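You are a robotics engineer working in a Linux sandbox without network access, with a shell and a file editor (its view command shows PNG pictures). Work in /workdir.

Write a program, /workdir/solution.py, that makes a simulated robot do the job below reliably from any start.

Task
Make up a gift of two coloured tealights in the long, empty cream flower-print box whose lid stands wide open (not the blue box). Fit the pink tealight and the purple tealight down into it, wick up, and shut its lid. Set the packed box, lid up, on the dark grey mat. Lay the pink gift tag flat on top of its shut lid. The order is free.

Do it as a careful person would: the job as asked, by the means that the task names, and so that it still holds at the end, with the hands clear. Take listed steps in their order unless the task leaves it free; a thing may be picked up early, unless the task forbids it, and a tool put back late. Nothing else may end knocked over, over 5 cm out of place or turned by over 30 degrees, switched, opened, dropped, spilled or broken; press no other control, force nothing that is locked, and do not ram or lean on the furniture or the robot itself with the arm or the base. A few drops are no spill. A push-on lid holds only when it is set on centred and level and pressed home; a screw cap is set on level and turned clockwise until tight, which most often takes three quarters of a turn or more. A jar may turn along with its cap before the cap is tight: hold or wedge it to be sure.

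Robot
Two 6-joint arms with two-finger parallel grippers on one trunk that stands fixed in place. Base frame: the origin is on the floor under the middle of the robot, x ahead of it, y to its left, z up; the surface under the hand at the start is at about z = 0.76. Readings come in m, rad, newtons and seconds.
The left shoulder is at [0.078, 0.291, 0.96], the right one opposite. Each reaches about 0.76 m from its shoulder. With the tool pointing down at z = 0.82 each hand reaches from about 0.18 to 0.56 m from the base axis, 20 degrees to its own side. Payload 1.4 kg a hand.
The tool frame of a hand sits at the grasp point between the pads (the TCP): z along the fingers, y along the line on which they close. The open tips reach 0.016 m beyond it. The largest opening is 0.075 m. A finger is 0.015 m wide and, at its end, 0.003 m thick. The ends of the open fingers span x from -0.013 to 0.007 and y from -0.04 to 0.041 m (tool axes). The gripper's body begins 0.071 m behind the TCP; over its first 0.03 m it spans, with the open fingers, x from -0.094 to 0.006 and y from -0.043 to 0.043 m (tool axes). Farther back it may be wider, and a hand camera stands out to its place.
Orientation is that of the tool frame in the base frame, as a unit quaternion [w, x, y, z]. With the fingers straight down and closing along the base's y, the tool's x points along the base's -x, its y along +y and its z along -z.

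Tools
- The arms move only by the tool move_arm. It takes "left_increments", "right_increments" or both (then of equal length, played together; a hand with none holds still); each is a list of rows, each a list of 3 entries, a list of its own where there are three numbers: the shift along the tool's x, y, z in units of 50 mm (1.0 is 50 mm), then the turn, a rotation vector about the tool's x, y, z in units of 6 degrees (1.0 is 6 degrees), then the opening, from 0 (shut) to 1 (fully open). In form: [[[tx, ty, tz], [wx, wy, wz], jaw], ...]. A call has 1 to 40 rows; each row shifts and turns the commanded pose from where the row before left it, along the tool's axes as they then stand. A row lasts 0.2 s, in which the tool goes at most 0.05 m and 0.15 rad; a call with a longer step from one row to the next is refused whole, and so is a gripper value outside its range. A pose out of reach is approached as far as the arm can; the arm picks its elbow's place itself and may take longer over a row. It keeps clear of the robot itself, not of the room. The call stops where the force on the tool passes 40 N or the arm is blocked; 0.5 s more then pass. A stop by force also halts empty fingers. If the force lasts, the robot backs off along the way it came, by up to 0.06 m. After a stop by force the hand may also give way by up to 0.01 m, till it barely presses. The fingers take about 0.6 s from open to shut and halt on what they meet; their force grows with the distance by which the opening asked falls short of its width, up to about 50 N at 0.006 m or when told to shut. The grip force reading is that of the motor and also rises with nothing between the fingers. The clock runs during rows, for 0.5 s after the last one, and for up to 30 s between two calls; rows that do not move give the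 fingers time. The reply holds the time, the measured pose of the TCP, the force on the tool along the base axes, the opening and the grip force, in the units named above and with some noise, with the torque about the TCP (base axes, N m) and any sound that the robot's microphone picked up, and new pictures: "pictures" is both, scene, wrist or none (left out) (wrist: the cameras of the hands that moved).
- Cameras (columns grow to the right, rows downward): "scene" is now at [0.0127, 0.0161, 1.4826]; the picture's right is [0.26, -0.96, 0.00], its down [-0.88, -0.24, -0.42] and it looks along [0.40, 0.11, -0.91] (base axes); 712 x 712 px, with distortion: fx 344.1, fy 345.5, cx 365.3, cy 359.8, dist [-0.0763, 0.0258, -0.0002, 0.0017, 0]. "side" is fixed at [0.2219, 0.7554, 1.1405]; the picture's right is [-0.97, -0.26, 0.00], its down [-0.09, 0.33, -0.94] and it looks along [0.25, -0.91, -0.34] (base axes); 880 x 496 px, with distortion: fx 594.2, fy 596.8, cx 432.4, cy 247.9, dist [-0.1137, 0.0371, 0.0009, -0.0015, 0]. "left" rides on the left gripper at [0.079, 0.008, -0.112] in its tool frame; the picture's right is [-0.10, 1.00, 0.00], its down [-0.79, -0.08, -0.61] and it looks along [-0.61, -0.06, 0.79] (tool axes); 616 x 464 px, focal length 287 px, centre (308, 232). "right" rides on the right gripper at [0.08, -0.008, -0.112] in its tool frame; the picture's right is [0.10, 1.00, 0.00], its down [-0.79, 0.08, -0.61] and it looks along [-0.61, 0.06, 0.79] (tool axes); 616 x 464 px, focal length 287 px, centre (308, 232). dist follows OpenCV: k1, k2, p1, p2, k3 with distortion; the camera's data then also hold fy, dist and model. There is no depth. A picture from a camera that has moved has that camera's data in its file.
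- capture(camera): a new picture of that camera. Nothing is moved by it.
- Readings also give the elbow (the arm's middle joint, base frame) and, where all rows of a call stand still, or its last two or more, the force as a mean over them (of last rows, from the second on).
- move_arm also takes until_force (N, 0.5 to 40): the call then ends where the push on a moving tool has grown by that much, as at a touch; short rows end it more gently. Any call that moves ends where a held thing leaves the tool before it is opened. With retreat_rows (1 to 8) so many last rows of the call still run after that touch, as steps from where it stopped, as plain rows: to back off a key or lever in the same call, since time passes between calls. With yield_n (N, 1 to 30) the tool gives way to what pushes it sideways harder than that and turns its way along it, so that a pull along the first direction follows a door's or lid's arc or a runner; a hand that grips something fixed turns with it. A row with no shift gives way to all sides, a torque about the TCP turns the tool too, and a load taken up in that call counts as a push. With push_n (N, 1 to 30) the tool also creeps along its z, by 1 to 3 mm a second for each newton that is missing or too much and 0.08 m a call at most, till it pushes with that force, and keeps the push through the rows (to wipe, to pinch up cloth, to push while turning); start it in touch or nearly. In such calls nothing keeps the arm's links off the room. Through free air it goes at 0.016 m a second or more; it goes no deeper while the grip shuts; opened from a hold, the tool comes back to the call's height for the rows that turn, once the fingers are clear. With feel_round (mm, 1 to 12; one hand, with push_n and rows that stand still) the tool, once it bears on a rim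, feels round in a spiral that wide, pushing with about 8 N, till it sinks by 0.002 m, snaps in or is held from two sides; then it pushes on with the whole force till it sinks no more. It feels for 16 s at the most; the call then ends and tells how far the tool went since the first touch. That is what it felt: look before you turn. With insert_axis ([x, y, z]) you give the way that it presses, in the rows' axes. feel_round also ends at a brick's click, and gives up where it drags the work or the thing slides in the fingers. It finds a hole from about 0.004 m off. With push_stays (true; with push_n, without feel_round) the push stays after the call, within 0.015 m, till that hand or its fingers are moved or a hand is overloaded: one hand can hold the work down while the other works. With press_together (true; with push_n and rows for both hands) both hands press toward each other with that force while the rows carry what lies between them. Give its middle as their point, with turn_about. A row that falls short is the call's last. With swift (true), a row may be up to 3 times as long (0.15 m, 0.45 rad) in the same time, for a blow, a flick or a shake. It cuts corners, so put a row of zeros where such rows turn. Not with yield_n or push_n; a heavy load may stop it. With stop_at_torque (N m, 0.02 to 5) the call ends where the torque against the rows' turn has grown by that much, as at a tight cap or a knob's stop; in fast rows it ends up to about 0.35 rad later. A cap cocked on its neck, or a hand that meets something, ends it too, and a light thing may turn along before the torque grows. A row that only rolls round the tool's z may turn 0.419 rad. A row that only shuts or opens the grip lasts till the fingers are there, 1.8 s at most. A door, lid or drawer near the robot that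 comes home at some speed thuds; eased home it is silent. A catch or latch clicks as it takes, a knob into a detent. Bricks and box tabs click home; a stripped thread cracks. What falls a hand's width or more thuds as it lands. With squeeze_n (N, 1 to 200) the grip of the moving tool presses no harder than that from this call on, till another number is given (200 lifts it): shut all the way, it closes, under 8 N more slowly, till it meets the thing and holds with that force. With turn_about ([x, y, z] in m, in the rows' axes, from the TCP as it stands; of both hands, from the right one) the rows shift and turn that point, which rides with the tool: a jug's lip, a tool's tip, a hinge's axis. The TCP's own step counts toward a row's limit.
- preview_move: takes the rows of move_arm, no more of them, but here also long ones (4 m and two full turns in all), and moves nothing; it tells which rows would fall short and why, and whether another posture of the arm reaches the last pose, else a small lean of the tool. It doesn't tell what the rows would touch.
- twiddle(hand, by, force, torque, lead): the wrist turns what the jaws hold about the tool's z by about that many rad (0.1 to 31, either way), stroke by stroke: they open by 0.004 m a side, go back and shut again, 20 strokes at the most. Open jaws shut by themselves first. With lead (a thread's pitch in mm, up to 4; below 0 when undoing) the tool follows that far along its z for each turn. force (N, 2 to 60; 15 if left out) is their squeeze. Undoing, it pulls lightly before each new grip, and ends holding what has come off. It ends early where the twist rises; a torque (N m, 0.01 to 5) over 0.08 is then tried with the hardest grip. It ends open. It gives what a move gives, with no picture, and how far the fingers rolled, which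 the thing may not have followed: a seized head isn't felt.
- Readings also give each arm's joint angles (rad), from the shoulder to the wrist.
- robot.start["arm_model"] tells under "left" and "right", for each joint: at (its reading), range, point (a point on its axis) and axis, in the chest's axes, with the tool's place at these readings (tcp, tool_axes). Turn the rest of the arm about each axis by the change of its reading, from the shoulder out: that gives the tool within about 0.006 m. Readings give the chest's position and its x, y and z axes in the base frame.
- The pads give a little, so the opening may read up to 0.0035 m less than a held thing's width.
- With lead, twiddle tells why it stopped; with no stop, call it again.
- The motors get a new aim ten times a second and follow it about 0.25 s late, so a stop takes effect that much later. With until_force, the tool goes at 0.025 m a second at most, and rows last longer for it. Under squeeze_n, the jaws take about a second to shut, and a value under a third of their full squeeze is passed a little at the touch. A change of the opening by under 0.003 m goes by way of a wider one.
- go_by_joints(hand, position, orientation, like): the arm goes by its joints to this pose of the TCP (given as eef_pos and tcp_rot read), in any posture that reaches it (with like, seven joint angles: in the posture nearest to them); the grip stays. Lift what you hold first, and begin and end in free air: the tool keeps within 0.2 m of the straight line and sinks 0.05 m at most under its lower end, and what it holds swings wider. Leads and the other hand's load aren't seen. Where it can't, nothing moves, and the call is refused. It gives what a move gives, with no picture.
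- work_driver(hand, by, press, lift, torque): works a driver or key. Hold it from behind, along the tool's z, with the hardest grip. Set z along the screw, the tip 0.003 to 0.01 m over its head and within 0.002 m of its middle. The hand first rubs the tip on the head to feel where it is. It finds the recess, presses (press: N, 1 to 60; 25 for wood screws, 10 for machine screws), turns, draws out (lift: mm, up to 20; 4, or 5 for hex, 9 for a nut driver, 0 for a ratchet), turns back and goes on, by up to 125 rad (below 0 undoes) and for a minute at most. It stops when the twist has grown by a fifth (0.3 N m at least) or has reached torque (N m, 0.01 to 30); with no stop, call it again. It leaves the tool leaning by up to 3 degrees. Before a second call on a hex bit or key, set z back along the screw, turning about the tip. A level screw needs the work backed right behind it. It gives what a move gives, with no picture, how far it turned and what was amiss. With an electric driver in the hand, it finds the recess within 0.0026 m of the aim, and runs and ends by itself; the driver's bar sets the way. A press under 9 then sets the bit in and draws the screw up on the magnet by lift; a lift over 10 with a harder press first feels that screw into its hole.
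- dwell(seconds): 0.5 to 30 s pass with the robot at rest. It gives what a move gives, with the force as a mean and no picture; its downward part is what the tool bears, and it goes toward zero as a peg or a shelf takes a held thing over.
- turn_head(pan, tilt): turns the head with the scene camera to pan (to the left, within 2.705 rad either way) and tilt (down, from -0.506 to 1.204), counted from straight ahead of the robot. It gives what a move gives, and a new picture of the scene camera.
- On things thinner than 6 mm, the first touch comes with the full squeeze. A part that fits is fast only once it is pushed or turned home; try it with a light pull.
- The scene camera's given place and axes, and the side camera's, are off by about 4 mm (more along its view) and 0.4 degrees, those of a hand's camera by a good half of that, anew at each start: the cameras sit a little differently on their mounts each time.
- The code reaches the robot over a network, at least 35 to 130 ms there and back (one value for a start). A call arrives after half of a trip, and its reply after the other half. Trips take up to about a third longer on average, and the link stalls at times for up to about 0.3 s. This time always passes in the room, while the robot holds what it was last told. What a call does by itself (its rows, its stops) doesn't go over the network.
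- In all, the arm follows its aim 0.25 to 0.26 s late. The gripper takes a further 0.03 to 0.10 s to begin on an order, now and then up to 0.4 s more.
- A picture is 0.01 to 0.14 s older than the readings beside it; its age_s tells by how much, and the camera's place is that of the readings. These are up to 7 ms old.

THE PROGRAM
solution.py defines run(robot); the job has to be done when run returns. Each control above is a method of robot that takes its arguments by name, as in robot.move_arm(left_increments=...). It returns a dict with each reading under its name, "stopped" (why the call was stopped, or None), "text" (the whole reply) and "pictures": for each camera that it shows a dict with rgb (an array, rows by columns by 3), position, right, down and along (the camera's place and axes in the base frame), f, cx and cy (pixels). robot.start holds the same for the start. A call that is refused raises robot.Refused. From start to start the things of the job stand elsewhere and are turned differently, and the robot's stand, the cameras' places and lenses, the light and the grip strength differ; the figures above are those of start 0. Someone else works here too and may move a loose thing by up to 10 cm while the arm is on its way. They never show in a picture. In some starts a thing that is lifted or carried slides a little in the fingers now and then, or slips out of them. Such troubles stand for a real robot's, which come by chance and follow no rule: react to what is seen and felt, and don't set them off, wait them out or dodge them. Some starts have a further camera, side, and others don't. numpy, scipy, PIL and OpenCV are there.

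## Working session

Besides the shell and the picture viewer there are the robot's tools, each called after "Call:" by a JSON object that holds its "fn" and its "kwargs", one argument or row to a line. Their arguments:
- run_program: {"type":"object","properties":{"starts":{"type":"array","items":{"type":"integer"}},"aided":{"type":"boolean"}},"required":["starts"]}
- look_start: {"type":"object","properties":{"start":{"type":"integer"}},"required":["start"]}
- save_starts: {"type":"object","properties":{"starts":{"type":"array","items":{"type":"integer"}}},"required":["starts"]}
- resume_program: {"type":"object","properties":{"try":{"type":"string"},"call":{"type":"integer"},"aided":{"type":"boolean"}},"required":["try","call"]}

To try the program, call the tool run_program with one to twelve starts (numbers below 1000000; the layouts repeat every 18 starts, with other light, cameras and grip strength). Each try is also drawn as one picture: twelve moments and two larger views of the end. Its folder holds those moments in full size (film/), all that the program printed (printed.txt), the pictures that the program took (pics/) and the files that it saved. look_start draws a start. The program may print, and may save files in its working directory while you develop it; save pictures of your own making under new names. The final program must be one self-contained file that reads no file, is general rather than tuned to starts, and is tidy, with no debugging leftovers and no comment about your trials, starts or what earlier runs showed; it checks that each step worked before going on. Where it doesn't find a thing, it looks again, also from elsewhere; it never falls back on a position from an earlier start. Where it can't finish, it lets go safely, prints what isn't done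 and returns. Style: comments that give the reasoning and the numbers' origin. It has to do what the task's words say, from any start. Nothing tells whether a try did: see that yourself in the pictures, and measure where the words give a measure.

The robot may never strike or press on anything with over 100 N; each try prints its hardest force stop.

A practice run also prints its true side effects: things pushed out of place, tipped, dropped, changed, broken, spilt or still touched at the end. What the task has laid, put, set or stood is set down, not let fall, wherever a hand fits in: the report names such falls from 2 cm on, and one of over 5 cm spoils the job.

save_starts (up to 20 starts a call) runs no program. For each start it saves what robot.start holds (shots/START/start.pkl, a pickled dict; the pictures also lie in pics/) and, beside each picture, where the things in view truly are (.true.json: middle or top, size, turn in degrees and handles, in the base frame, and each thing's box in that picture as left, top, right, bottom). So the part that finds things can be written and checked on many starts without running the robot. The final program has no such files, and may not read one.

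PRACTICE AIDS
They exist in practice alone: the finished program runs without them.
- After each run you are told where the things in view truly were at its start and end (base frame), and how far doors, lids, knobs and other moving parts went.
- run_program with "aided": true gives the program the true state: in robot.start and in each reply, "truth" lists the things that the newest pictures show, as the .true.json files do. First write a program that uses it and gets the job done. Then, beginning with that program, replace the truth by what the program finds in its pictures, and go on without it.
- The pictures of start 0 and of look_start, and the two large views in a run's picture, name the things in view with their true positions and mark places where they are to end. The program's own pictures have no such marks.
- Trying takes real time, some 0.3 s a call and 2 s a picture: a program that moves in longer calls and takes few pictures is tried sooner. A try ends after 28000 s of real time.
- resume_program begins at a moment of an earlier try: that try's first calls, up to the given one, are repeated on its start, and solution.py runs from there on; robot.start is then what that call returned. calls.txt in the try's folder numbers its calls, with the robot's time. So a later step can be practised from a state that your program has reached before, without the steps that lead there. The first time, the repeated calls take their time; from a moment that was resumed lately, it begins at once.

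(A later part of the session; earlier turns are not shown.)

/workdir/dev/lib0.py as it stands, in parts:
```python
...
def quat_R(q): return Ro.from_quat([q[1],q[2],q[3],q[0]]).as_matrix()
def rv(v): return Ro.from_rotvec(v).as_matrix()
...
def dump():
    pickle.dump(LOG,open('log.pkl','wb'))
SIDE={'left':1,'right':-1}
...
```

Call:
{"fn": "run_program", "kwargs": {
  "starts": [0,13],
  "aided": true
}}

```text
start 0: the program ran to its end; ended at 129 s after 77 calls; force stops 0; side effects: none; picture: runs/003_start0/film.png
truly, at the start (base frame, m): tealight middle [0.5, -0.063, 0.772], turned -110.0 degrees; flowered gift box top [0.485, 0.055, 0.766], turned 99.0 degrees; tealight middle [0.516, 0.274, 0.767], turned -159.0 degrees; flowered gift box lid middle [0.455, 0.05, 0.805], turned to 120.2 degrees (shut 0.0, open 135.0); flowered gift box middle [0.485, 0.055, 0.774], turned 99.0 degrees; piercing mat top [0.312, 0.18, 0.769], turned 148.0 degrees; chipboard tag middle [0.333, -0.18, 0.761], turned 6.0 degrees; piercing mat middle [0.312, 0.18, 0.764], turned 152.0 degrees; peach paper sheet middle [0.495, -0.4, 0.76], its own corners [[0.417, -0.298, 0.761], [0.425, -0.508, 0.76], [0.573, -0.502, 0.76], [0.565, -0.293, 0.76]], 100% lying open; powdered tag middle [0.455, -0.625, 0.761], turned -85.0 degrees; ribbon middle [0.55, 0.137, 0.771], its own corners [[0.52, 0.152, 0.776], [0.52, 0.152, 0.767], [0.531, 0.107, 0.767], [0.53, 0.107, 0.776]], 13% lying open; peach ribbon spool middle [0.552, 0.137, 0.771], turned -90.0 degrees; chipboard tag middle [0.465, 0.4, 0.761], turned -82.0 degrees; grid pad middle [0.57, 0.002, 0.762], turned -90.0 degrees; paper piercer middle [0.582, 0.034, 0.77], turned -64.0 degrees; rubber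 stamp middle [0.63, -0.44, 0.773], turned -80.0 degrees
truly, at the end (base frame, m): tealight middle [0.5, -0.063, 0.772], turned -110.0 degrees; flowered gift box top [0.485, 0.055, 0.766], turned 99.0 degrees; tealight middle [0.516, 0.274, 0.767], turned -159.0 degrees; flowered gift box lid middle [0.455, 0.05, 0.805], turned to 120.2 degrees (shut 0.0, open 135.0); flowered gift box middle [0.485, 0.055, 0.774], turned 99.0 degrees; piercing mat top [0.312, 0.18, 0.769], turned 148.0 degrees; chipboard tag middle [0.333, -0.18, 0.761], turned 6.0 degrees; chipboard tag middle [0.465, 0.4, 0.761], turned -82.0 degrees; peach paper sheet middle [0.495, -0.4, 0.76], its own corners [[0.417, -0.298, 0.761], [0.425, -0.508, 0.76], [0.573, -0.502, 0.76], [0.565, -0.293, 0.76]], 100% lying open; powdered tag middle [0.455, -0.625, 0.761], turned -85.0 degrees; score board middle [0.5, 0.604, 0.767], turned -90.0 degrees; piercing mat middle [0.312, 0.18, 0.764], turned 152.0 degrees; chipboard tag middle [0.54, 0.41, 0.761], turned -96.0 degrees; rubber stamp middle [0.63, -0.44, 0.773], turned -80.0 degrees; glue stick middle [0.64, -0.53, 0.808], turned -90.0 degrees; heat tile middle [0.5, -0.76, 0.763], turned -90.0 degrees
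truly, parts that move: flowered gift box lid turns from 0 (shut) to 135 (open) degrees: 120.2 at the start, 120.2 to 120.2 on the way, 120.2 at the end
R=[ 0.09  0.27 -0.22] f=[-2.2 -2.4 -0.3] w=0.0752 g=0.2 stop=None
small        t=108.1 r p=[ 0.4005 -0.0446  0.8722] dp=[-0.5  0.4  2.2] dR=[ 0.35 -0.05 -0.06] f=[-4.9 -3.9  0.1] w=0.0752 g=0.1 stop=None
small        t=109.0 r p=[ 0.4057 -0.0433  0.8728] dp=[-1.3  1.7  2.8] dR=[ 0.27 -0.31  0.04] f=[-5.3 -3.4 -0.2] w=0.0752 g=0.0 stop=None
small        t=109.8 r p=[ 0.4028 -0.0431  0.8711] dp=[1.8 1.9 1.1] dR=[ 0.06 -0.12  0.36] f=[2.3 2.5 1.1] w=0.0752 g=0.0 stop=None
small        t=110.7 r p=[ 0.395  -0.0463  0.8655] dp=[ 0.  -1.3 -4.5] dR=[-0.59  0.95  0.28] f=[ 5.9  3.8 -0.4] w=0.0752 g=0.1 stop=None
small        t=111.5 r p=[ 0.3928 -0.0418  0.8656] dp=[-2.2 -2.8 -4.4] dR=[-0.46  0.86  0.3 ] f=[-1.8 -1.7 -1.9] w=0.0752 g=0.1 stop=None
small        t=112.4 r p=[ 0.3942 -0.0349  0.8707] dp=[-0.8 -1.9  0.7] dR=[0.13 0.12 0.39] f=[-2.5 -3.9 -1.8] w=0.0752 g=0.1 stop=None
small        t=113.2 r p=[ 0.3953 -0.0364  0.8702] dp=[0.3 2.6 0.2] dR=[0.15 0.14 0.26] f=[2.9 2.6 0.1] w=0.0752 g=0.1 stop=None
small        t=114.1 r p=[ 0.3932 -0.0431  0.8645] dp=[-1.8  1.9 -5.5] dR=[-0.53  0.73  0.16] f=[ 3.4  5.3 -0.4] w=0.0752 g=0.1 stop=None
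small        t=115.0 r p=[ 0.3921 -0.0446  0.8679] dp=[-2.9  0.4 -8.1] dR=[-0.55  0.84  0.16] f=[-0.2  0.6 -1.4] w=0.0752 g=0.0 stop=None
small        t=115.8 r p=[ 0.3927 -0.0449  0.8743] dp=[-2.3  0.1 -7.7] dR=[-0.68  0.94  0.15] f=[-0.4  1.3 -2.5] w=0.0752 g=0.1 stop=None
small        t=116.7 r p=[ 0.3944 -0.0436  0.8743] dp=[-0.6  1.4 -1.7] dR=[-0.27  0.53  0.21] f=[2.4 3.1 0.4] w=0.0752 g=0.0 stop=None
small        t=117.5 r p=[ 0.3951 -0.0428  0.8714] dp=[0.1 2.2 1.4] dR=[-0.08  0.22  0.11] f=[1.6 2.3 1.5] w=0.0752 g=0.0 stop=None
jaw          t=119.4 r p=[ 0.3951 -0.0428  0.8714] dp=[0.1 2.2 1.4] dR=[-0.08  0.22  0.11] f=[1.4 1.9 0. ] w=0.0561 g=0.1 stop=None
jaw          t=121.2 r p=[ 0.395  -0.0429  0.8713] dp=[0.  2.1 1.3] dR=[-0.08  0.22  0.11] f=[0.8 0.8 0.4] w=0.0381 g=0.0 stop=None
jaw          t=123.1 r p=[ 0.395  -0.0429  0.8712] dp=[0.  2.1 1.2] dR=[-0.08  0.22  0.11] f=[ 1.2  1.7 -0.4] w=0.0192 g=0.0 stop=None
jaw          t=124.9 r p=[ 0.3944 -0.0432  0.8695] dp=[-0.6  1.8 -0.5] dR=[-0.17  0.09  0.09] f=[1.8 2.2 1.1] w=0.0001 g=38.6 stop=None
go           t=126.4 r p=[ 0.3337 -0.1487  0.9202] dp=[3.7 1.3 0.2] dR=[-0.3  -0.44  0.78] f=[3.6 3.6 1.6] w=0.0746 g=0.0 stop=None
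go           t=129.0 r p=[ 0.2515 -0.4676  0.959 ] dp=[ 1.5  2.4 -1. ] dR=[-0.11 -0.34  0.34] f=[-5.5  3.9 -2.7] w=0.0746 g=0.0 stop=None

start 13: the program ran to its end; ended at 126 s after 77 calls; force stops 0; side effects: none; picture: runs/003_start13/film.png
truly, at the start (base frame, m): tealight middle [0.559, -0.169, 0.772], turned -171.0 degrees; flowered gift box top [0.585, -0.045, 0.766], turned 99.0 degrees; tealight middle [0.488, 0.176, 0.767], turned -36.0 degrees; flowered gift box lid middle [0.555, -0.05, 0.805], turned to 120.2 degrees (shut 0.0, open 135.0); flowered gift box middle [0.585, -0.045, 0.774], turned 99.0 degrees; piercing mat top [0.318, 0.025, 0.769], turned -168.0 degrees; chipboard tag middle [0.286, -0.159, 0.761], turned 110.0 degrees; piercing mat middle [0.318, 0.025, 0.764], turned -164.0 degrees; bone folder middle [0.629, -0.207, 0.768], turned -148.0 degrees; chipboard tag middle [0.565, 0.3, 0.761], turned -82.0 degrees; ball stylus middle [0.659, -0.232, 0.77], turned -164.0 degrees; ribbon middle [0.65, 0.037, 0.771], its own corners [[0.62, 0.052, 0.776], [0.62, 0.052, 0.767], [0.631, 0.007, 0.767], [0.63, 0.007, 0.776]], 13% lying open; peach ribbon spool middle [0.652, 0.037, 0.771], turned -90.0 degrees; grid pad middle [0.67, -0.098, 0.762], turned -90.0 degrees; paper piercer middle [0.682, -0.066, 0.77], turned -64.0 degrees; chipboard tag middle [0.64, 0.31, 0.761], turned -96.0 degrees
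truly, at the end (base frame, m): tealight middle [0.559, -0.169, 0.772], turned -171.0 degrees; flowered gift box top [0.585, -0.045, 0.766], turned 99.0 degrees; tealight middle [0.488, 0.176, 0.767], turned -36.0 degrees; flowered gift box lid middle [0.555, -0.05, 0.805], turned to 120.2 degrees (shut 0.0, open 135.0); flowered gift box middle [0.585, -0.045, 0.774], turned 99.0 degrees; piercing mat top [0.318, 0.025, 0.769], turned -168.0 degrees; chipboard tag middle [0.286, -0.159, 0.761], turned 110.0 degrees; peach paper sheet middle [0.595, -0.5, 0.76], its own corners [[0.517, -0.398, 0.761], [0.525, -0.608, 0.76], [0.672, -0.602, 0.76], [0.665, -0.393, 0.76]], 100% lying open; score board middle [0.6, 0.504, 0.767], turned -90.0 degrees; chipboard tag middle [0.565, 0.3, 0.761], turned -82.0 degrees; powdered tag middle [0.555, -0.725, 0.761], turned -85.0 degrees
truly, parts that move: flowered gift box lid turns from 0 (shut) to 135 (open) degrees: 120.2 at the start, 120.2 to 120.2 on the way, 120.2 at the end
2.4 -1.1  0.6] w=0.0751 g=0.0 stop=None
small        t=105.6 r p=[ 0.5007 -0.144   0.8711] dp=[-0.3  1.   1.1] dR=[-0.12 -0.36 -0.39] f=[-6.  -1.6 -0.5] w=0.0751 g=0.0 stop=None
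small        t=106.4 r p=[ 0.5063 -0.1446  0.8717] dp=[-0.7  0.4  1.7] dR=[-0.08 -0.58 -0.4 ] f=[-5.5 -2.2 -0.4] w=0.0751 g=0.0 stop=None
small        t=107.2 r p=[ 0.5017 -0.1452  0.8673] dp=[ 0.7 -0.2 -2.7] dR=[-0.35  0.19 -0.3 ] f=[4.7 0.9 0.6] w=0.0751 g=0.1 stop=None
small        t=108.0 r p=[ 0.4944 -0.1466  0.8629] dp=[-0.6 -1.6 -7.1] dR=[-0.63  0.97 -0.2 ] f=[4.6 2.6 0.2] w=0.0751 g=0.1 stop=None
small        t=108.9 r p=[ 0.4927 -0.1423  0.8628] dp=[-2.3 -3.3 -7.2] dR=[-0.53  0.96 -0.05] f=[-0.3  0.2 -1.8] w=0.0751 g=0.0 stop=None
small        t=109.7 r p=[ 0.4936 -0.1354  0.8657] dp=[-1.4 -2.4 -4.3] dR=[-0.12  0.44  0.12] f=[-1.8 -1.6 -1. ] w=0.0751 g=0.1 stop=None
small        t=110.5 r p=[ 0.4945 -0.1377  0.8658] dp=[-0.5  1.3 -4.2] dR=[-0.19  0.45 -0.14] f=[ 4.9  1.6 -0.5] w=0.0751 g=0.1 stop=None
small        t=111.3 r p=[ 0.4942 -0.145   0.8635] dp=[-0.8  0.  -6.5] dR=[-0.36  0.9  -0.28] f=[ 4.8  1.8 -0.5] w=0.0751 g=0.1 stop=None
small        t=112.1 r p=[ 0.4927 -0.1452  0.8664] dp=[-2.3 -0.2 -9.6] dR=[-0.5   0.99 -0.3 ] f=[-0.5  0.4 -2.6] w=0.0751 g=0.0 stop=None
small        t=112.9 r p=[ 0.493  -0.145   0.8726] dp=[-2.   0.  -9.4] dR=[-0.44  0.77 -0.41] f=[ 3.   1.1 -3.1] w=0.0751 g=0.0 stop=None
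small        t=113.7 r p=[ 0.495  -0.1447  0.8719] dp=[ 0.   0.3 -4.1] dR=[-0.28  0.43 -0.27] f=[4.9 1.8 0.5] w=0.0751 g=0.1 stop=None
small        t=114.5 r p=[ 0.495  -0.1445  0.8689] dp=[ 0.   0.5 -1.1] dR=[-0.24  0.21 -0.28] f=[2.  1.8 2.4] w=0.0751 g=0.0 stop=None
jaw          t=116.3 r p=[ 0.4952 -0.1446  0.8691] dp=[ 0.2  0.4 -0.9] dR=[-0.22  0.21 -0.39] f=[0.1 0.3 0.8] w=0.0559 g=0.0 stop=None
jaw          t=118.1 r p=[ 0.4951 -0.1444  0.8691] dp=[ 0.1  0.6 -0.9] dR=[-0.22  0.21 -0.39] f=[ 0.1  1.3 -0.2] w=0.0382 g=0.0 stop=None
jaw          t=119.9 r p=[ 0.4952 -0.1446  0.8691] dp=[ 0.2  0.4 -0.9] dR=[-0.22  0.21 -0.39] f=[ 0.1  0.6 -0.3] w=0.019 g=0.0 stop=None
jaw          t=121.7 r p=[ 0.4951 -0.1444  0.8691] dp=[ 0.1  0.6 -0.9] dR=[-0.22  0.21 -0.39] f=[1.  0.7 0.8] w=0.0 g=40.9 stop=None
go           t=123.3 r p=[ 0.3311 -0.1482  0.9174] dp=[ 1.1  1.8 -2.6] dR=[-0.11  0.24 -0.01] f=[5.7 2.1 1.3] w=0.0751 g=0.1 stop=None
go           t=125.7 r p=[ 0.2496 -0.4689  0.959 ] dp=[-0.4  1.1 -1. ] dR=[-0.11 -0.23 -0.34] f=[ 0.1  1.8 -1.1] w=0.0751 g=0.2 stop=None
```

```bash
cd /workdir; cat > dev/t.py <<'E'
exec(open('dev/lib0.py').read())
import cv2
L=pickle.load(open('runs/003_start0/log.pkl','rb'))
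ims=[]
for t,o in L:
    if t=='jaw':
        for h,p in o['pictures'].items():
            if o[h+'_grip_width']<0.001 or 0.03<o[h+'_grip_width']<0.04: ims.append(p['rgb'][:,:,::-1])
            R=quat_R(o[h+'_tcp_rot']);print(h,R.T@(p['position']-o[h+'_eef_pos']),R.T@p['right'],R.T@p['down'],R.T@p['along'],p['f'])
cv2.imwrite('v/a.png',np.vstack([np.hstack(ims[:2]),np.hstack(ims[2:])]))
E
python3 dev/t.py
```

```text
left [ 0.0797  0.0086 -0.1115] [-0.0981  0.9952  0.0002] [-0.787  -0.0775 -0.6121] [-0.6091 -0.0601  0.7907] 287.3
left [ 0.0795  0.0085 -0.1112] [-0.0965  0.9954  0.0011] [-0.7859 -0.0756 -0.6138] [-0.6108 -0.0602  0.7895] 287.3
left [ 0.0793  0.0083 -0.1114] [-0.0971  0.9953 -0.0003] [-0.7865 -0.0769 -0.6128] [-0.61   -0.0593  0.7902] 287.3
left [ 0.0797  0.008  -0.1114] [-0.0972  0.9952 -0.001 ] [-0.7869 -0.0774 -0.6122] [-0.6094 -0.0588  0.7907] 287.3
right [ 0.0791 -0.0079 -0.1122] [0.098  0.9952 0.0002] [-0.7863  0.0777 -0.613 ] [-0.61    0.0599  0.7902] 287.3
right [ 0.079  -0.0079 -0.1121] [0.098  0.9952 0.0002] [-0.7865  0.0777 -0.6128] [-0.6098  0.0598  0.7903] 287.3
right [ 0.079  -0.008  -0.1122] [0.0979 0.9951 0.0004] [-0.7866  0.0777 -0.6127] [-0.6097  0.0597  0.7904] 287.3
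right [ 0.079  -0.0082 -0.1124] [ 0.0978  0.9952 -0.001 ] [-0.7874  0.0768 -0.6118] [-0.6087  0.0607  0.7911] 287.3
```

View /workdir/v/a.png

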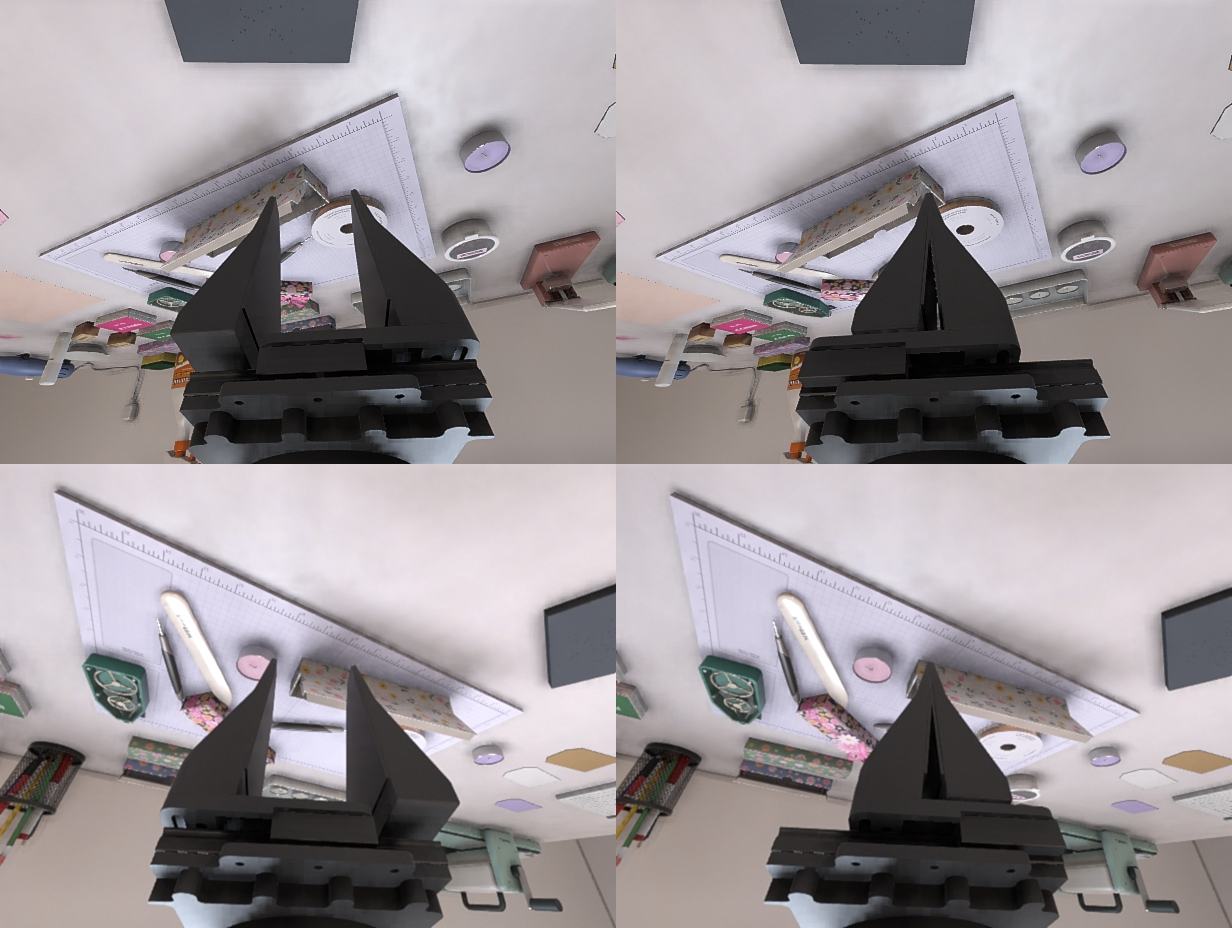

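```bash
cd /workdir; cat > dev/truepose.py <<'E'
exec(open('/workdir/dev/lib0.py').read())
import cv2,sys,json,glob
from scipy.ndimage import map_coordinates
from scipy.optimize import least_squares
def rect(c,sz,yaw,z,step=0.006):
    a,b=sz[0]/2,sz[1]/2;C=np.array([[a,b],[-a,b],[-a,-b],[a,-b]]);Rz=rv([0,0,np.radians(yaw)])
    P=[];T=[]
    for i in range(4):
        u,v=C[i],C[(i+1)%4];n=int(np.linalg.norm(v-u)/step)
        for t in (np.arange(n)+.5)/n:
            P.append(Rz@np.r_[u+(v-u)*t,0]+[c[0],c[1],z]);T.append(Rz@np.r_[(v-u)/np.linalg.norm(v-u),0])
    return np.array(P),np.array(T)
def circ(c,r,z,n=24):
    a=np.arange(n)*2*np.pi/n
    return np.c_[c[0]+r*np.cos(a),c[1]+r*np.sin(a),np.full(n,z)],np.c_[-np.sin(a),np.cos(a),0*a]
def model(truth,cam):
    P=[];T=[]
    for t in truth:
        if 'size' not in t or 'centre' not in t: continue
        n=t['name'];c=t['centre']
        if n=='grid pad': p,d=rect(c,t['size'],t['yaw'],0.765,0.01)
        elif n=='piercing mat':
            p,d=rect(c,t['size'],t['yaw'],0.769);out=np.cross(d,[0,0,1]);front=((cam-p)*out).sum(1)>0;p[front,2]=0.76
        elif n=='peach ribbon spool':
            p,d=circ(c,0.0415,0.778,40);p2,d2=circ(c,0.0095,0.778,16);p=np.r_[p,p2];d=np.r_[d,d2]
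        elif n=='tealight': p,d=circ(c,0.0175,t['foot_top_z'][1])
        elif n=='chipboard tag': p,d=rect(c,t['size'],t['yaw'],0.761)
        else: continue
        P.append(p);T.append(d)
    return np.vstack(P),np.vstack(T)
def proj(P,pos,Rc,f=287.3):
    X=(P-pos)@Rc;return X[:,:2]/np.maximum(X[:,2:],1e-3)*f+[307.5,231.5]
def gmask(w):
    m=np.zeros((464,616),np.uint8);k=w/0.075
    for s in(-1,1):
        cv2.fillPoly(m,[np.int32([[312+s*(76*k-8),178],[312+s*(76*k+14),178],[312+s*(160*k+100),300],[312+s*(160*k+100),464],[312+s*(60*k-12),464]])],1)
    m[315:,90:560]=1
    return m
def fit(pic,truth,w,R_tool,p_tool,show=None):
    im=pic['rgb'];pos=np.array(pic['position']);Rc=np.c_[pic['right'],pic['down'],pic['along']]
    P,T=model(truth,pos);m=gmask(w)
    g=cv2.GaussianBlur(np.log(im.astype(np.float32)+20),(0,0),0.8)
    gx=cv2.Sobel(g,cv2.CV_32F,1,0)/8;gy=cv2.Sobel(g,cv2.CV_32F,0,1)/8
    def pose(x): D=rv(x[:3]);return p_tool+D@(pos-p_tool)+x[3:],D@Rc
    def pts(x):
        a,b=pose(x);u=proj(P,a,b);t=proj(P+T*1e-4,a,b)-u;t/=np.linalg.norm(t,axis=1)[:,None]+1e-12
        ok=(u[:,0]>3)&(u[:,0]<612)&(u[:,1]>3)&(u[:,1]<460);ui=np.clip(u,0,[615,463]).astype(int);ok&=m[ui[:,1],ui[:,0]]==0
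        return u,np.c_[-t[:,1],t[:,0]],ok,ui
    E=[]
    for k in range(12):
        a=k*np.pi/12;e=np.minimum(np.linalg.norm(gx*np.cos(a)+gy*np.sin(a),axis=2),0.05);e=np.maximum(0,e-np.minimum(np.linalg.norm(-gx*np.sin(a)+gy*np.cos(a),axis=2),0.05))
        E.append(cv2.GaussianBlur(cv2.dilate(e,np.ones((5,5)))*(m==0),(0,0),3))
    E=np.array(E)
    def score(x):
        u,n,ok,ui=pts(x);k=np.round(np.arctan2(n[:,1],n[:,0])/np.pi*12).astype(int)%12
        return E[k[ok],ui[ok,1],ui[ok,0]].sum()
    rng=np.random.default_rng(0);best=[]
    for rep in range(3):
        mu=np.zeros(6);C=np.diag(np.r_[[0.045]*3,[0.006]*3]**2)
        for it in range(10):
            X=rng.multivariate_normal(mu,C,300 if it<2 else 120);S=np.array([score(x) for x in X]);e=X[np.argsort(-S)[:20]]
            C=0.7*(e-mu).T@(e-mu)/20+0.2*C;mu=e.mean(0)
        best.append((score(mu),mu))
    x=max(best,key=lambda b:b[0])[1]
    for rad in (8,6,4,3,2,2):
        u,n,ok,_=pts(x);s=np.arange(-rad,rad+.01,0.25);Q=u[ok,None]+s[None,:,None]*n[ok,None]
        v=np.sqrt(sum((map_coordinates(gx[...,c],[Q[...,1],Q[...,0]],order=1)*n[ok,:1]+map_coordinates(gy[...,c],[Q[...,1],Q[...,0]],order=1)*n[ok,1:])**2 for c in range(3)))
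        j=v.argmax(1);good=(v.max(1)>0.015)&(j>0)&(j<len(s)-1);q=Q[np.arange(len(j)),j][good];nn=n[ok][good];PP=P[ok][good]
        r=least_squares(lambda x:((proj(PP,*pose(x))-q)*nn).sum(1),x,loss='cauchy',f_scale=0.8,x_scale=[.01]*3+[.002]*3);x=r.x
    if show:
        o=im[:,:,::-1].copy();u,n,ok,ui=pts(x)
        for a in ui[ok]: o[a[1],a[0]]=(0,0,255);cv2.circle(o,tuple(map(int,a)),1,(0,0,255),-1)
        cv2.imwrite(show,o)
    return x,(np.abs(r.fun)<1).sum(),ok.sum()
if __name__=='__main__':
    d=sys.argv[1];L=pickle.load(open(d+'/log.pkl','rb'));T={}
    for t,o in L:
        for th in o.get('truth',[]): T[(th['name'],tuple(th.get('centre',[])))]=th
    out=[]
    for i,(t,o) in enumerate(L):
        if t=='start':continue
        for h,p in o['pictures'].items():
            if h in SIDE:
                R=quat_R(o[h+'_tcp_rot']);pt=np.array(o[h+'_eef_pos'])
                x,n,N=fit(p,list(T.values()),o[h+'_grip_width'],R,pt,f'/workdir/v/tp_{i:03d}.png' if d.endswith('0') else None)
                out.append((i,t,h,x,n,N,pt,R,np.array(o[h+'_joint angles'])[[0,1,3,4,5,6]]))
                print(i,t,h[0],'rot',np.degrees(x[:3]).round(1),'tool',np.degrees(R.T@x[:3]).round(1),'d',(x[3:]*1000).round(1),n,N,'q',out[-1][-1].round(2))
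    pickle.dump(out,open(d+'/true.pkl','wb'))
E
(python3 dev/truepose.py runs/003_start13 > v/tp13.txt &); time python3 dev/truepose.py runs/003_start0
```

```text
5 rand l rot [ 2.3  1.1 -0.6] tool [-2.1  1.   1.2] d [ 0.9  0.4 -0.8] 252 299 q [ 0.31 -0.06  2.1   0.76  1.59  0.43]
6 rand l rot [ 2.1  1.  -1. ] tool [-1.   2.2  1. ] d [-1.6  0.1  0.7] 131 148 q [ 0.25  0.2   2.    0.78  1.4  -0.35]
7 rand l rot [ 4.2 -1.9  0.6] tool [-3.6  2.7  1. ] d [-1.9  0.9 -3.6] 87 112 q [ 0.98  0.84  1.03  0.91  1.67 -0.09]
8 rand l rot [ 1.9  1.1 -1.3] tool [-2.1  0.2  1.4] d [2.8 0.2 0.6] 117 137 q [0.26 0.18 1.99 1.   1.66 0.63]
9 rand l rot [ 3.   0.1 -0.4] tool [-2.2  1.6  1.3] d [ 2.1  3.1 -0.9] 180 229 q [0.76 0.22 1.92 0.67 1.7  0.18]
10 rand l rot [ 2.3  0.4 -1.3] tool [-1.9  1.   1.6] d [0.4 1.8 0.8] 217 254 q [0.55 0.05 2.07 0.92 1.71 0.23]
11 rand l rot [ 2.9  0.4 -0.2] tool [-2.   1.9  0.9] d [ 2.   3.1 -1.1] 191 226 q [ 0.62 -0.16  2.26  0.61  1.49  0.09]
12 rand l rot [ 8.5 -2.3 -0. ] tool [-7.8 -2.1  3.5] d [-5.4 -6.9  6.5] 102 226 q [1.1  0.54 1.51 0.76 1.82 1.06]
13 rand l rot [-3.9 -2.4  0.4] tool [ 0.6 -4.6 -0.4] d [-12.9  14.3  -2.3] 78 220 q [ 0.2   0.36  1.75  0.88  1.4  -0.65]
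14 rand l rot [ 2.8  0.6 -0.5] tool [-2.4  1.1  1.3] d [ 1.   0.3 -1.1] 147 164 q [0.57 0.59 1.4  0.81 1.64 0.37]
15 rand l rot [ 2.6  0.8 -0.8] tool [-2.3  0.5  1.7] d [ 0.7 -0.5 -0.9] 199 262 q [0.52 0.33 1.73 0.72 1.72 0.67]
16 rand l rot [  9.9 -22.6   0.6] tool [-21.2 -11.9   4.2] d [-70.7   7.7  -1.6] 58 222 q [0.86 0.47 1.65 0.85 1.46 0.22]
17 rand l rot [ 2.8 -0.5 -0.8] tool [-2.5 -1.2  1.1] d [ 5.4  2.5 -2.8] 183 231 q [0.86 0.69 1.17 1.23 1.66 1.1 ]
18 rand l rot [ 2.8  0.6 -1. ] tool [-2.  -1.1  1.9] d [3.4 1.  0.2] 151 175 q [0.61 0.14 1.98 0.84 1.94 1.21]
19 rand l rot [ 2.6  0.5 -1.1] tool [-2.1 -0.3  1.8] d [2.1 0.1 0.3] 242 291 q [0.6  0.56 1.3  1.16 1.9  0.78]
20 rand l rot [ 2.2  1.5 -0.4] tool [-1.9  1.3  1.3] d [ 1.1  0.  -0.6] 206 249 q [ 0.26 -0.09  2.24  0.59  1.7   0.31]
22 small l rot [ 2.4  1.  -0.8] tool [-1.5  1.8  1.4] d [-0.6  0.2  0. ] 170 199 q [0.42 0.27 1.95 0.56 1.6  0.06]
23 small l rot [ 2.4  1.  -0.8] tool [-1.5  1.8  1.4] d [-0.7  0.3 -0.3] 163 193 q [0.41 0.29 1.94 0.56 1.6  0.06]
24 small l rot [ 2.5  1.  -0.7] tool [-1.6  1.8  1.4] d [-0.5 -0.2 -0.4] 161 183 q [0.4  0.31 1.91 0.57 1.6  0.05]
25 small l rot [ 2.5  1.1 -0.8] tool [-1.6  1.9  1.4] d [-0.4  0.4 -0.7] 161 186 q [0.41 0.31 1.92 0.56 1.6  0.05]
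26 small l rot [ 2.5  1.1 -0.6] tool [-1.7  1.9  1.2] d [-0.2  1.5 -0.6] 160 192 q [0.41 0.29 1.95 0.56 1.6  0.06]
27 small l rot [ 2.5  1.1 -0.8] tool [-1.6  1.9  1.4] d [-0.8 -0.2 -0.5] 162 198 q [0.4  0.28 1.96 0.56 1.59 0.05]
28 small l rot [ 2.5  1.1 -0.7] tool [-1.6  1.9  1.4] d [-0.8 -0.1 -0.6] 169 206 q [0.38 0.27 1.97 0.56 1.59 0.04]
29 small l rot [ 2.4  1.1 -0.6] tool [-1.6  1.8  1.2] d [-0.1  1.7 -0.3] 168 205 q [0.39 0.27 1.97 0.56 1.59 0.04]
30 small l rot [ 2.4  1.1 -0.6] tool [-1.6  1.9  1.2] d [ 0.   1.6 -0.2] 163 199 q [0.41 0.27 1.97 0.56 1.59 0.05]
31 small l rot [ 2.4  1.1 -0.5] tool [-1.6  1.9  1.2] d [ 0.   1.9 -0.5] 170 202 q [0.41 0.27 1.96 0.57 1.59 0.06]
32 small l rot [ 2.4  1.1 -0.6] tool [-1.6  1.9  1.2] d [-0.2  1.4 -0.6] 171 206 q [0.41 0.27 1.94 0.6  1.59 0.06]
33 small l rot [ 2.4  1.1 -0.6] tool [-1.6  1.9  1.2] d [-0.   1.7 -0.3] 169 204 q [0.41 0.27 1.94 0.58 1.59 0.06]
34 small l rot [ 2.4  1.  -0.6] tool [-1.6  1.8  1.2] d [ 0.2  1.5 -0.6] 172 196 q [0.41 0.27 1.95 0.56 1.59 0.06]
35 jaw l rot [ 2.4  1.1 -0.5] tool [-1.6  1.8  1.1] d [ 0.3  1.3 -0.5] 166 188 q [0.41 0.27 1.95 0.56 1.59 0.06]
36 jaw l rot [ 2.4  1.  -0.5] tool [-1.6  1.8  1.2] d [ 0.1  1.3 -0.5] 167 185 q [0.41 0.27 1.95 0.56 1.59 0.06]
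37 jaw l rot [ 2.5  1.  -0.6] tool [-1.7  1.8  1.3] d [-0.4  0.6 -0.5] 171 203 q [0.41 0.27 1.95 0.56 1.59 0.06]
38 jaw l rot [ 2.4  1.  -0.5] tool [-1.6  1.8  1.2] d [ 0.3  1.5 -0.4] 172 211 q [0.41 0.27 1.95 0.56 1.59 0.06]
42 rand r rot [-2.2  2.4  1.5] tool [ 2.5  1.8 -1.7] d [  0.1 -12.3  -1.8] 123 139 q [0.58 0.42 1.52 1.21 1.66 0.79]
43 rand r rot [ 19.  -18.5  12.2] tool [  3.9 -25.4 -13.7] d [-30.9  -5.2 -20.7] 95 240 q [ 0.62  0.69  1.3   1.12  1.5  -0.35]
44 rand r rot [14.3 -5.2  2.7] tool [ -2.2 -14.6  -4.6] d [-13.3 -48.3  13.5] 113 333 q [ 0.35  0.65  1.36  1.05  1.27 -0.78]
45 rand r rot [-3.8  1.6  1.6] tool [ 3.   1.1 -3. ] d [  3.4 -17.3  -9.3] 123 163 q [0.85 0.07 2.19 0.59 1.89 0.98]
46 rand r rot [-3.   2.   1.8] tool [ 2.2  2.6 -2.2] d [  1.7 -14.   -3.7] 135 158 q [0.72 0.29 1.7  1.05 1.67 0.46]
47 rand r rot [24.5 -8.4 13.6] tool [-25.2 -10.1 -10.8] d [-22.   14.8  -1.9] 86 345 q [0.32 0.62 1.34 0.99 1.49 0.2 ]
48 rand r rot [-2.3  2.5  1.5] tool [ 1.3  2.9 -1.9] d [ -0.1 -11.7  -2.4] 93 120 q [0.51 0.44 1.69 0.93 1.69 0.21]
49 rand r rot [-5.9 -5.6  4.1] tool [ 5.9  0.1 -7. ] d [-56.7 -22.8  23.7] 101 307 q [ 0.68  0.04  2.22  0.5   1.53 -0.08]
50 rand r rot [-2.9  2.1  1.6] tool [ 3.   1.6 -1.9] d [  4.5 -16.3  -1.2] 116 139 q [0.83 0.93 0.83 1.47 1.68 0.92]
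51 rand r rot [-3.   2.8  1.7] tool [ 1.2  3.5 -2.4] d [  0.6 -12.7  -5.5] 131 163 q [0.58 0.6  1.34 0.95 1.72 0.2 ]
52 rand r rot [-3.6  1.6  1.4] tool [ 1.2  3.7 -1.5] d [  7.  -18.4  -8.6] 181 202 q [0.83 0.88 0.92 0.98 1.51 0.13]
53 rand r rot [ 2.4 -8.6  8.7] tool [-7.8 -5.5 -8. ] d [-59.3 -34.7 -11.9] 78 160 q [0.67 0.14 2.04 0.92 1.66 1.28]
54 rand r rot [-1.3 -7.7  2.8] tool [ 4.3 -6.2 -3.5] d [-15.9 -22.4 -15. ] 87 211 q [0.75 0.15 1.94 0.87 1.65 0.23]
55 rand r rot [-4.   1.5  1.6] tool [ 2.4  3.2 -2.2] d [  7.  -19.5  -9.4] 216 230 q [0.96 0.64 1.23 0.9  1.65 0.52]
56 rand r rot [-4.   2.   1.7] tool [ 3.7  1.8 -2.5] d [  1.6 -14.9  -8.2] 243 292 q [0.89 0.74 1.02 1.09 1.71 1.  ]
57 rand r rot [-4.2  1.2  1.7] tool [ 1.7  3.7 -2.1] d [  9.7 -20.7 -10.4] 178 209 q [1.   0.58 1.48 0.66 1.6  0.33]
59 small r rot [-3.9  1.6  0.6] tool [ 2.8  2.9 -1.7] d [ -3.4 -18.7  -0.2] 114 176 q [0.65 0.48 1.66 0.67 1.67 0.3 ]
60 small r rot [-3.7  1.4  1. ] tool [ 2.5  2.6 -2. ] d [ -3.  -20.4  -1.6] 123 182 q [0.65 0.5  1.63 0.67 1.67 0.29]
61 small r rot [-3.7  1.4  1.3] tool [ 2.4  2.6 -2.3] d [ -3.7 -19.   -1.6] 128 185 q [0.65 0.51 1.61 0.68 1.67 0.28]
62 small r rot [-3.8  1.4  1. ] tool [ 2.5  2.6 -2. ] d [ -2.8 -19.   -2.2] 119 179 q [0.65 0.51 1.61 0.68 1.67 0.28]
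63 small r rot [-3.9  1.8  0.8] tool [ 2.6  3.  -1.7] d [ -2.7 -19.   -1.6] 101 160 q [0.66 0.51 1.64 0.68 1.67 0.29]
64 small r rot [-3.3  2.6  1.4] tool [ 1.6  3.5 -2. ] d [  3.2 -15.2  -6.3] 126 154 q [0.67 0.51 1.64 0.68 1.67 0.3 ]
65 small r rot [-4.   1.6  0.8] tool [ 2.7  2.9 -1.8] d [ -2.5 -19.1  -0.6] 121 173 q [0.68 0.51 1.62 0.68 1.68 0.31]
66 small r rot [-4.   1.6  0.9] tool [ 2.7  2.9 -1.9] d [ -3.8 -17.5  -0.7] 116 173 q [0.68 0.51 1.62 0.68 1.68 0.3 ]
67 small r rot [-3.4  2.5  1.6] tool [ 1.6  3.5 -2.3] d [  1.5 -13.1  -6.9] 121 151 q [0.67 0.51 1.65 0.67 1.68 0.3 ]
68 small r rot [-3.3  2.6  1.6] tool [ 1.6  3.5 -2.3] d [  1.7 -13.1  -7. ] 128 155 q [0.67 0.5  1.65 0.68 1.68 0.3 ]
69 small r rot [-3.3  2.6  1.6] tool [ 1.5  3.5 -2.3] d [  1.5 -13.1  -6.9] 140 163 q [0.66 0.49 1.63 0.71 1.68 0.3 ]
70 small r rot [-3.9  1.6  1. ] tool [ 2.6  2.9 -2. ] d [ -4.5 -17.3  -0.7] 124 173 q [0.66 0.49 1.63 0.7  1.68 0.3 ]
71 small r rot [-3.3  2.6  1.6] tool [ 1.5  3.6 -2.2] d [  1.8 -13.5  -6.4] 143 169 q [0.66 0.49 1.64 0.68 1.68 0.3 ]
72 jaw r rot [-3.3  2.5  1.7] tool [ 1.5  3.5 -2.3] d [  1.9 -14.   -6.7] 155 186 q [0.66 0.49 1.64 0.68 1.68 0.3 ]
73 jaw r rot [-3.3  2.5  1.6] tool [ 1.6  3.5 -2.3] d [  1.8 -13.6  -6.4] 161 207 q [0.66 0.49 1.64 0.68 1.68 0.3 ]
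74 jaw r rot [-3.3  2.6  1.6] tool [ 1.6  3.5 -2.3] d [  1.8 -13.6  -6.5] 177 230 q [0.66 0.49 1.64 0.68 1.68 0.3 ]
75 jaw r rot [-3.3  2.5  1.6] tool [ 1.5  3.5 -2.3] d [  2.1 -13.9  -6.8] 220 257 q [0.67 0.49 1.65 0.67 1.68 0.3 ]
real	0m46.553s
user	0m45.063s
sys	0m0.909s
```

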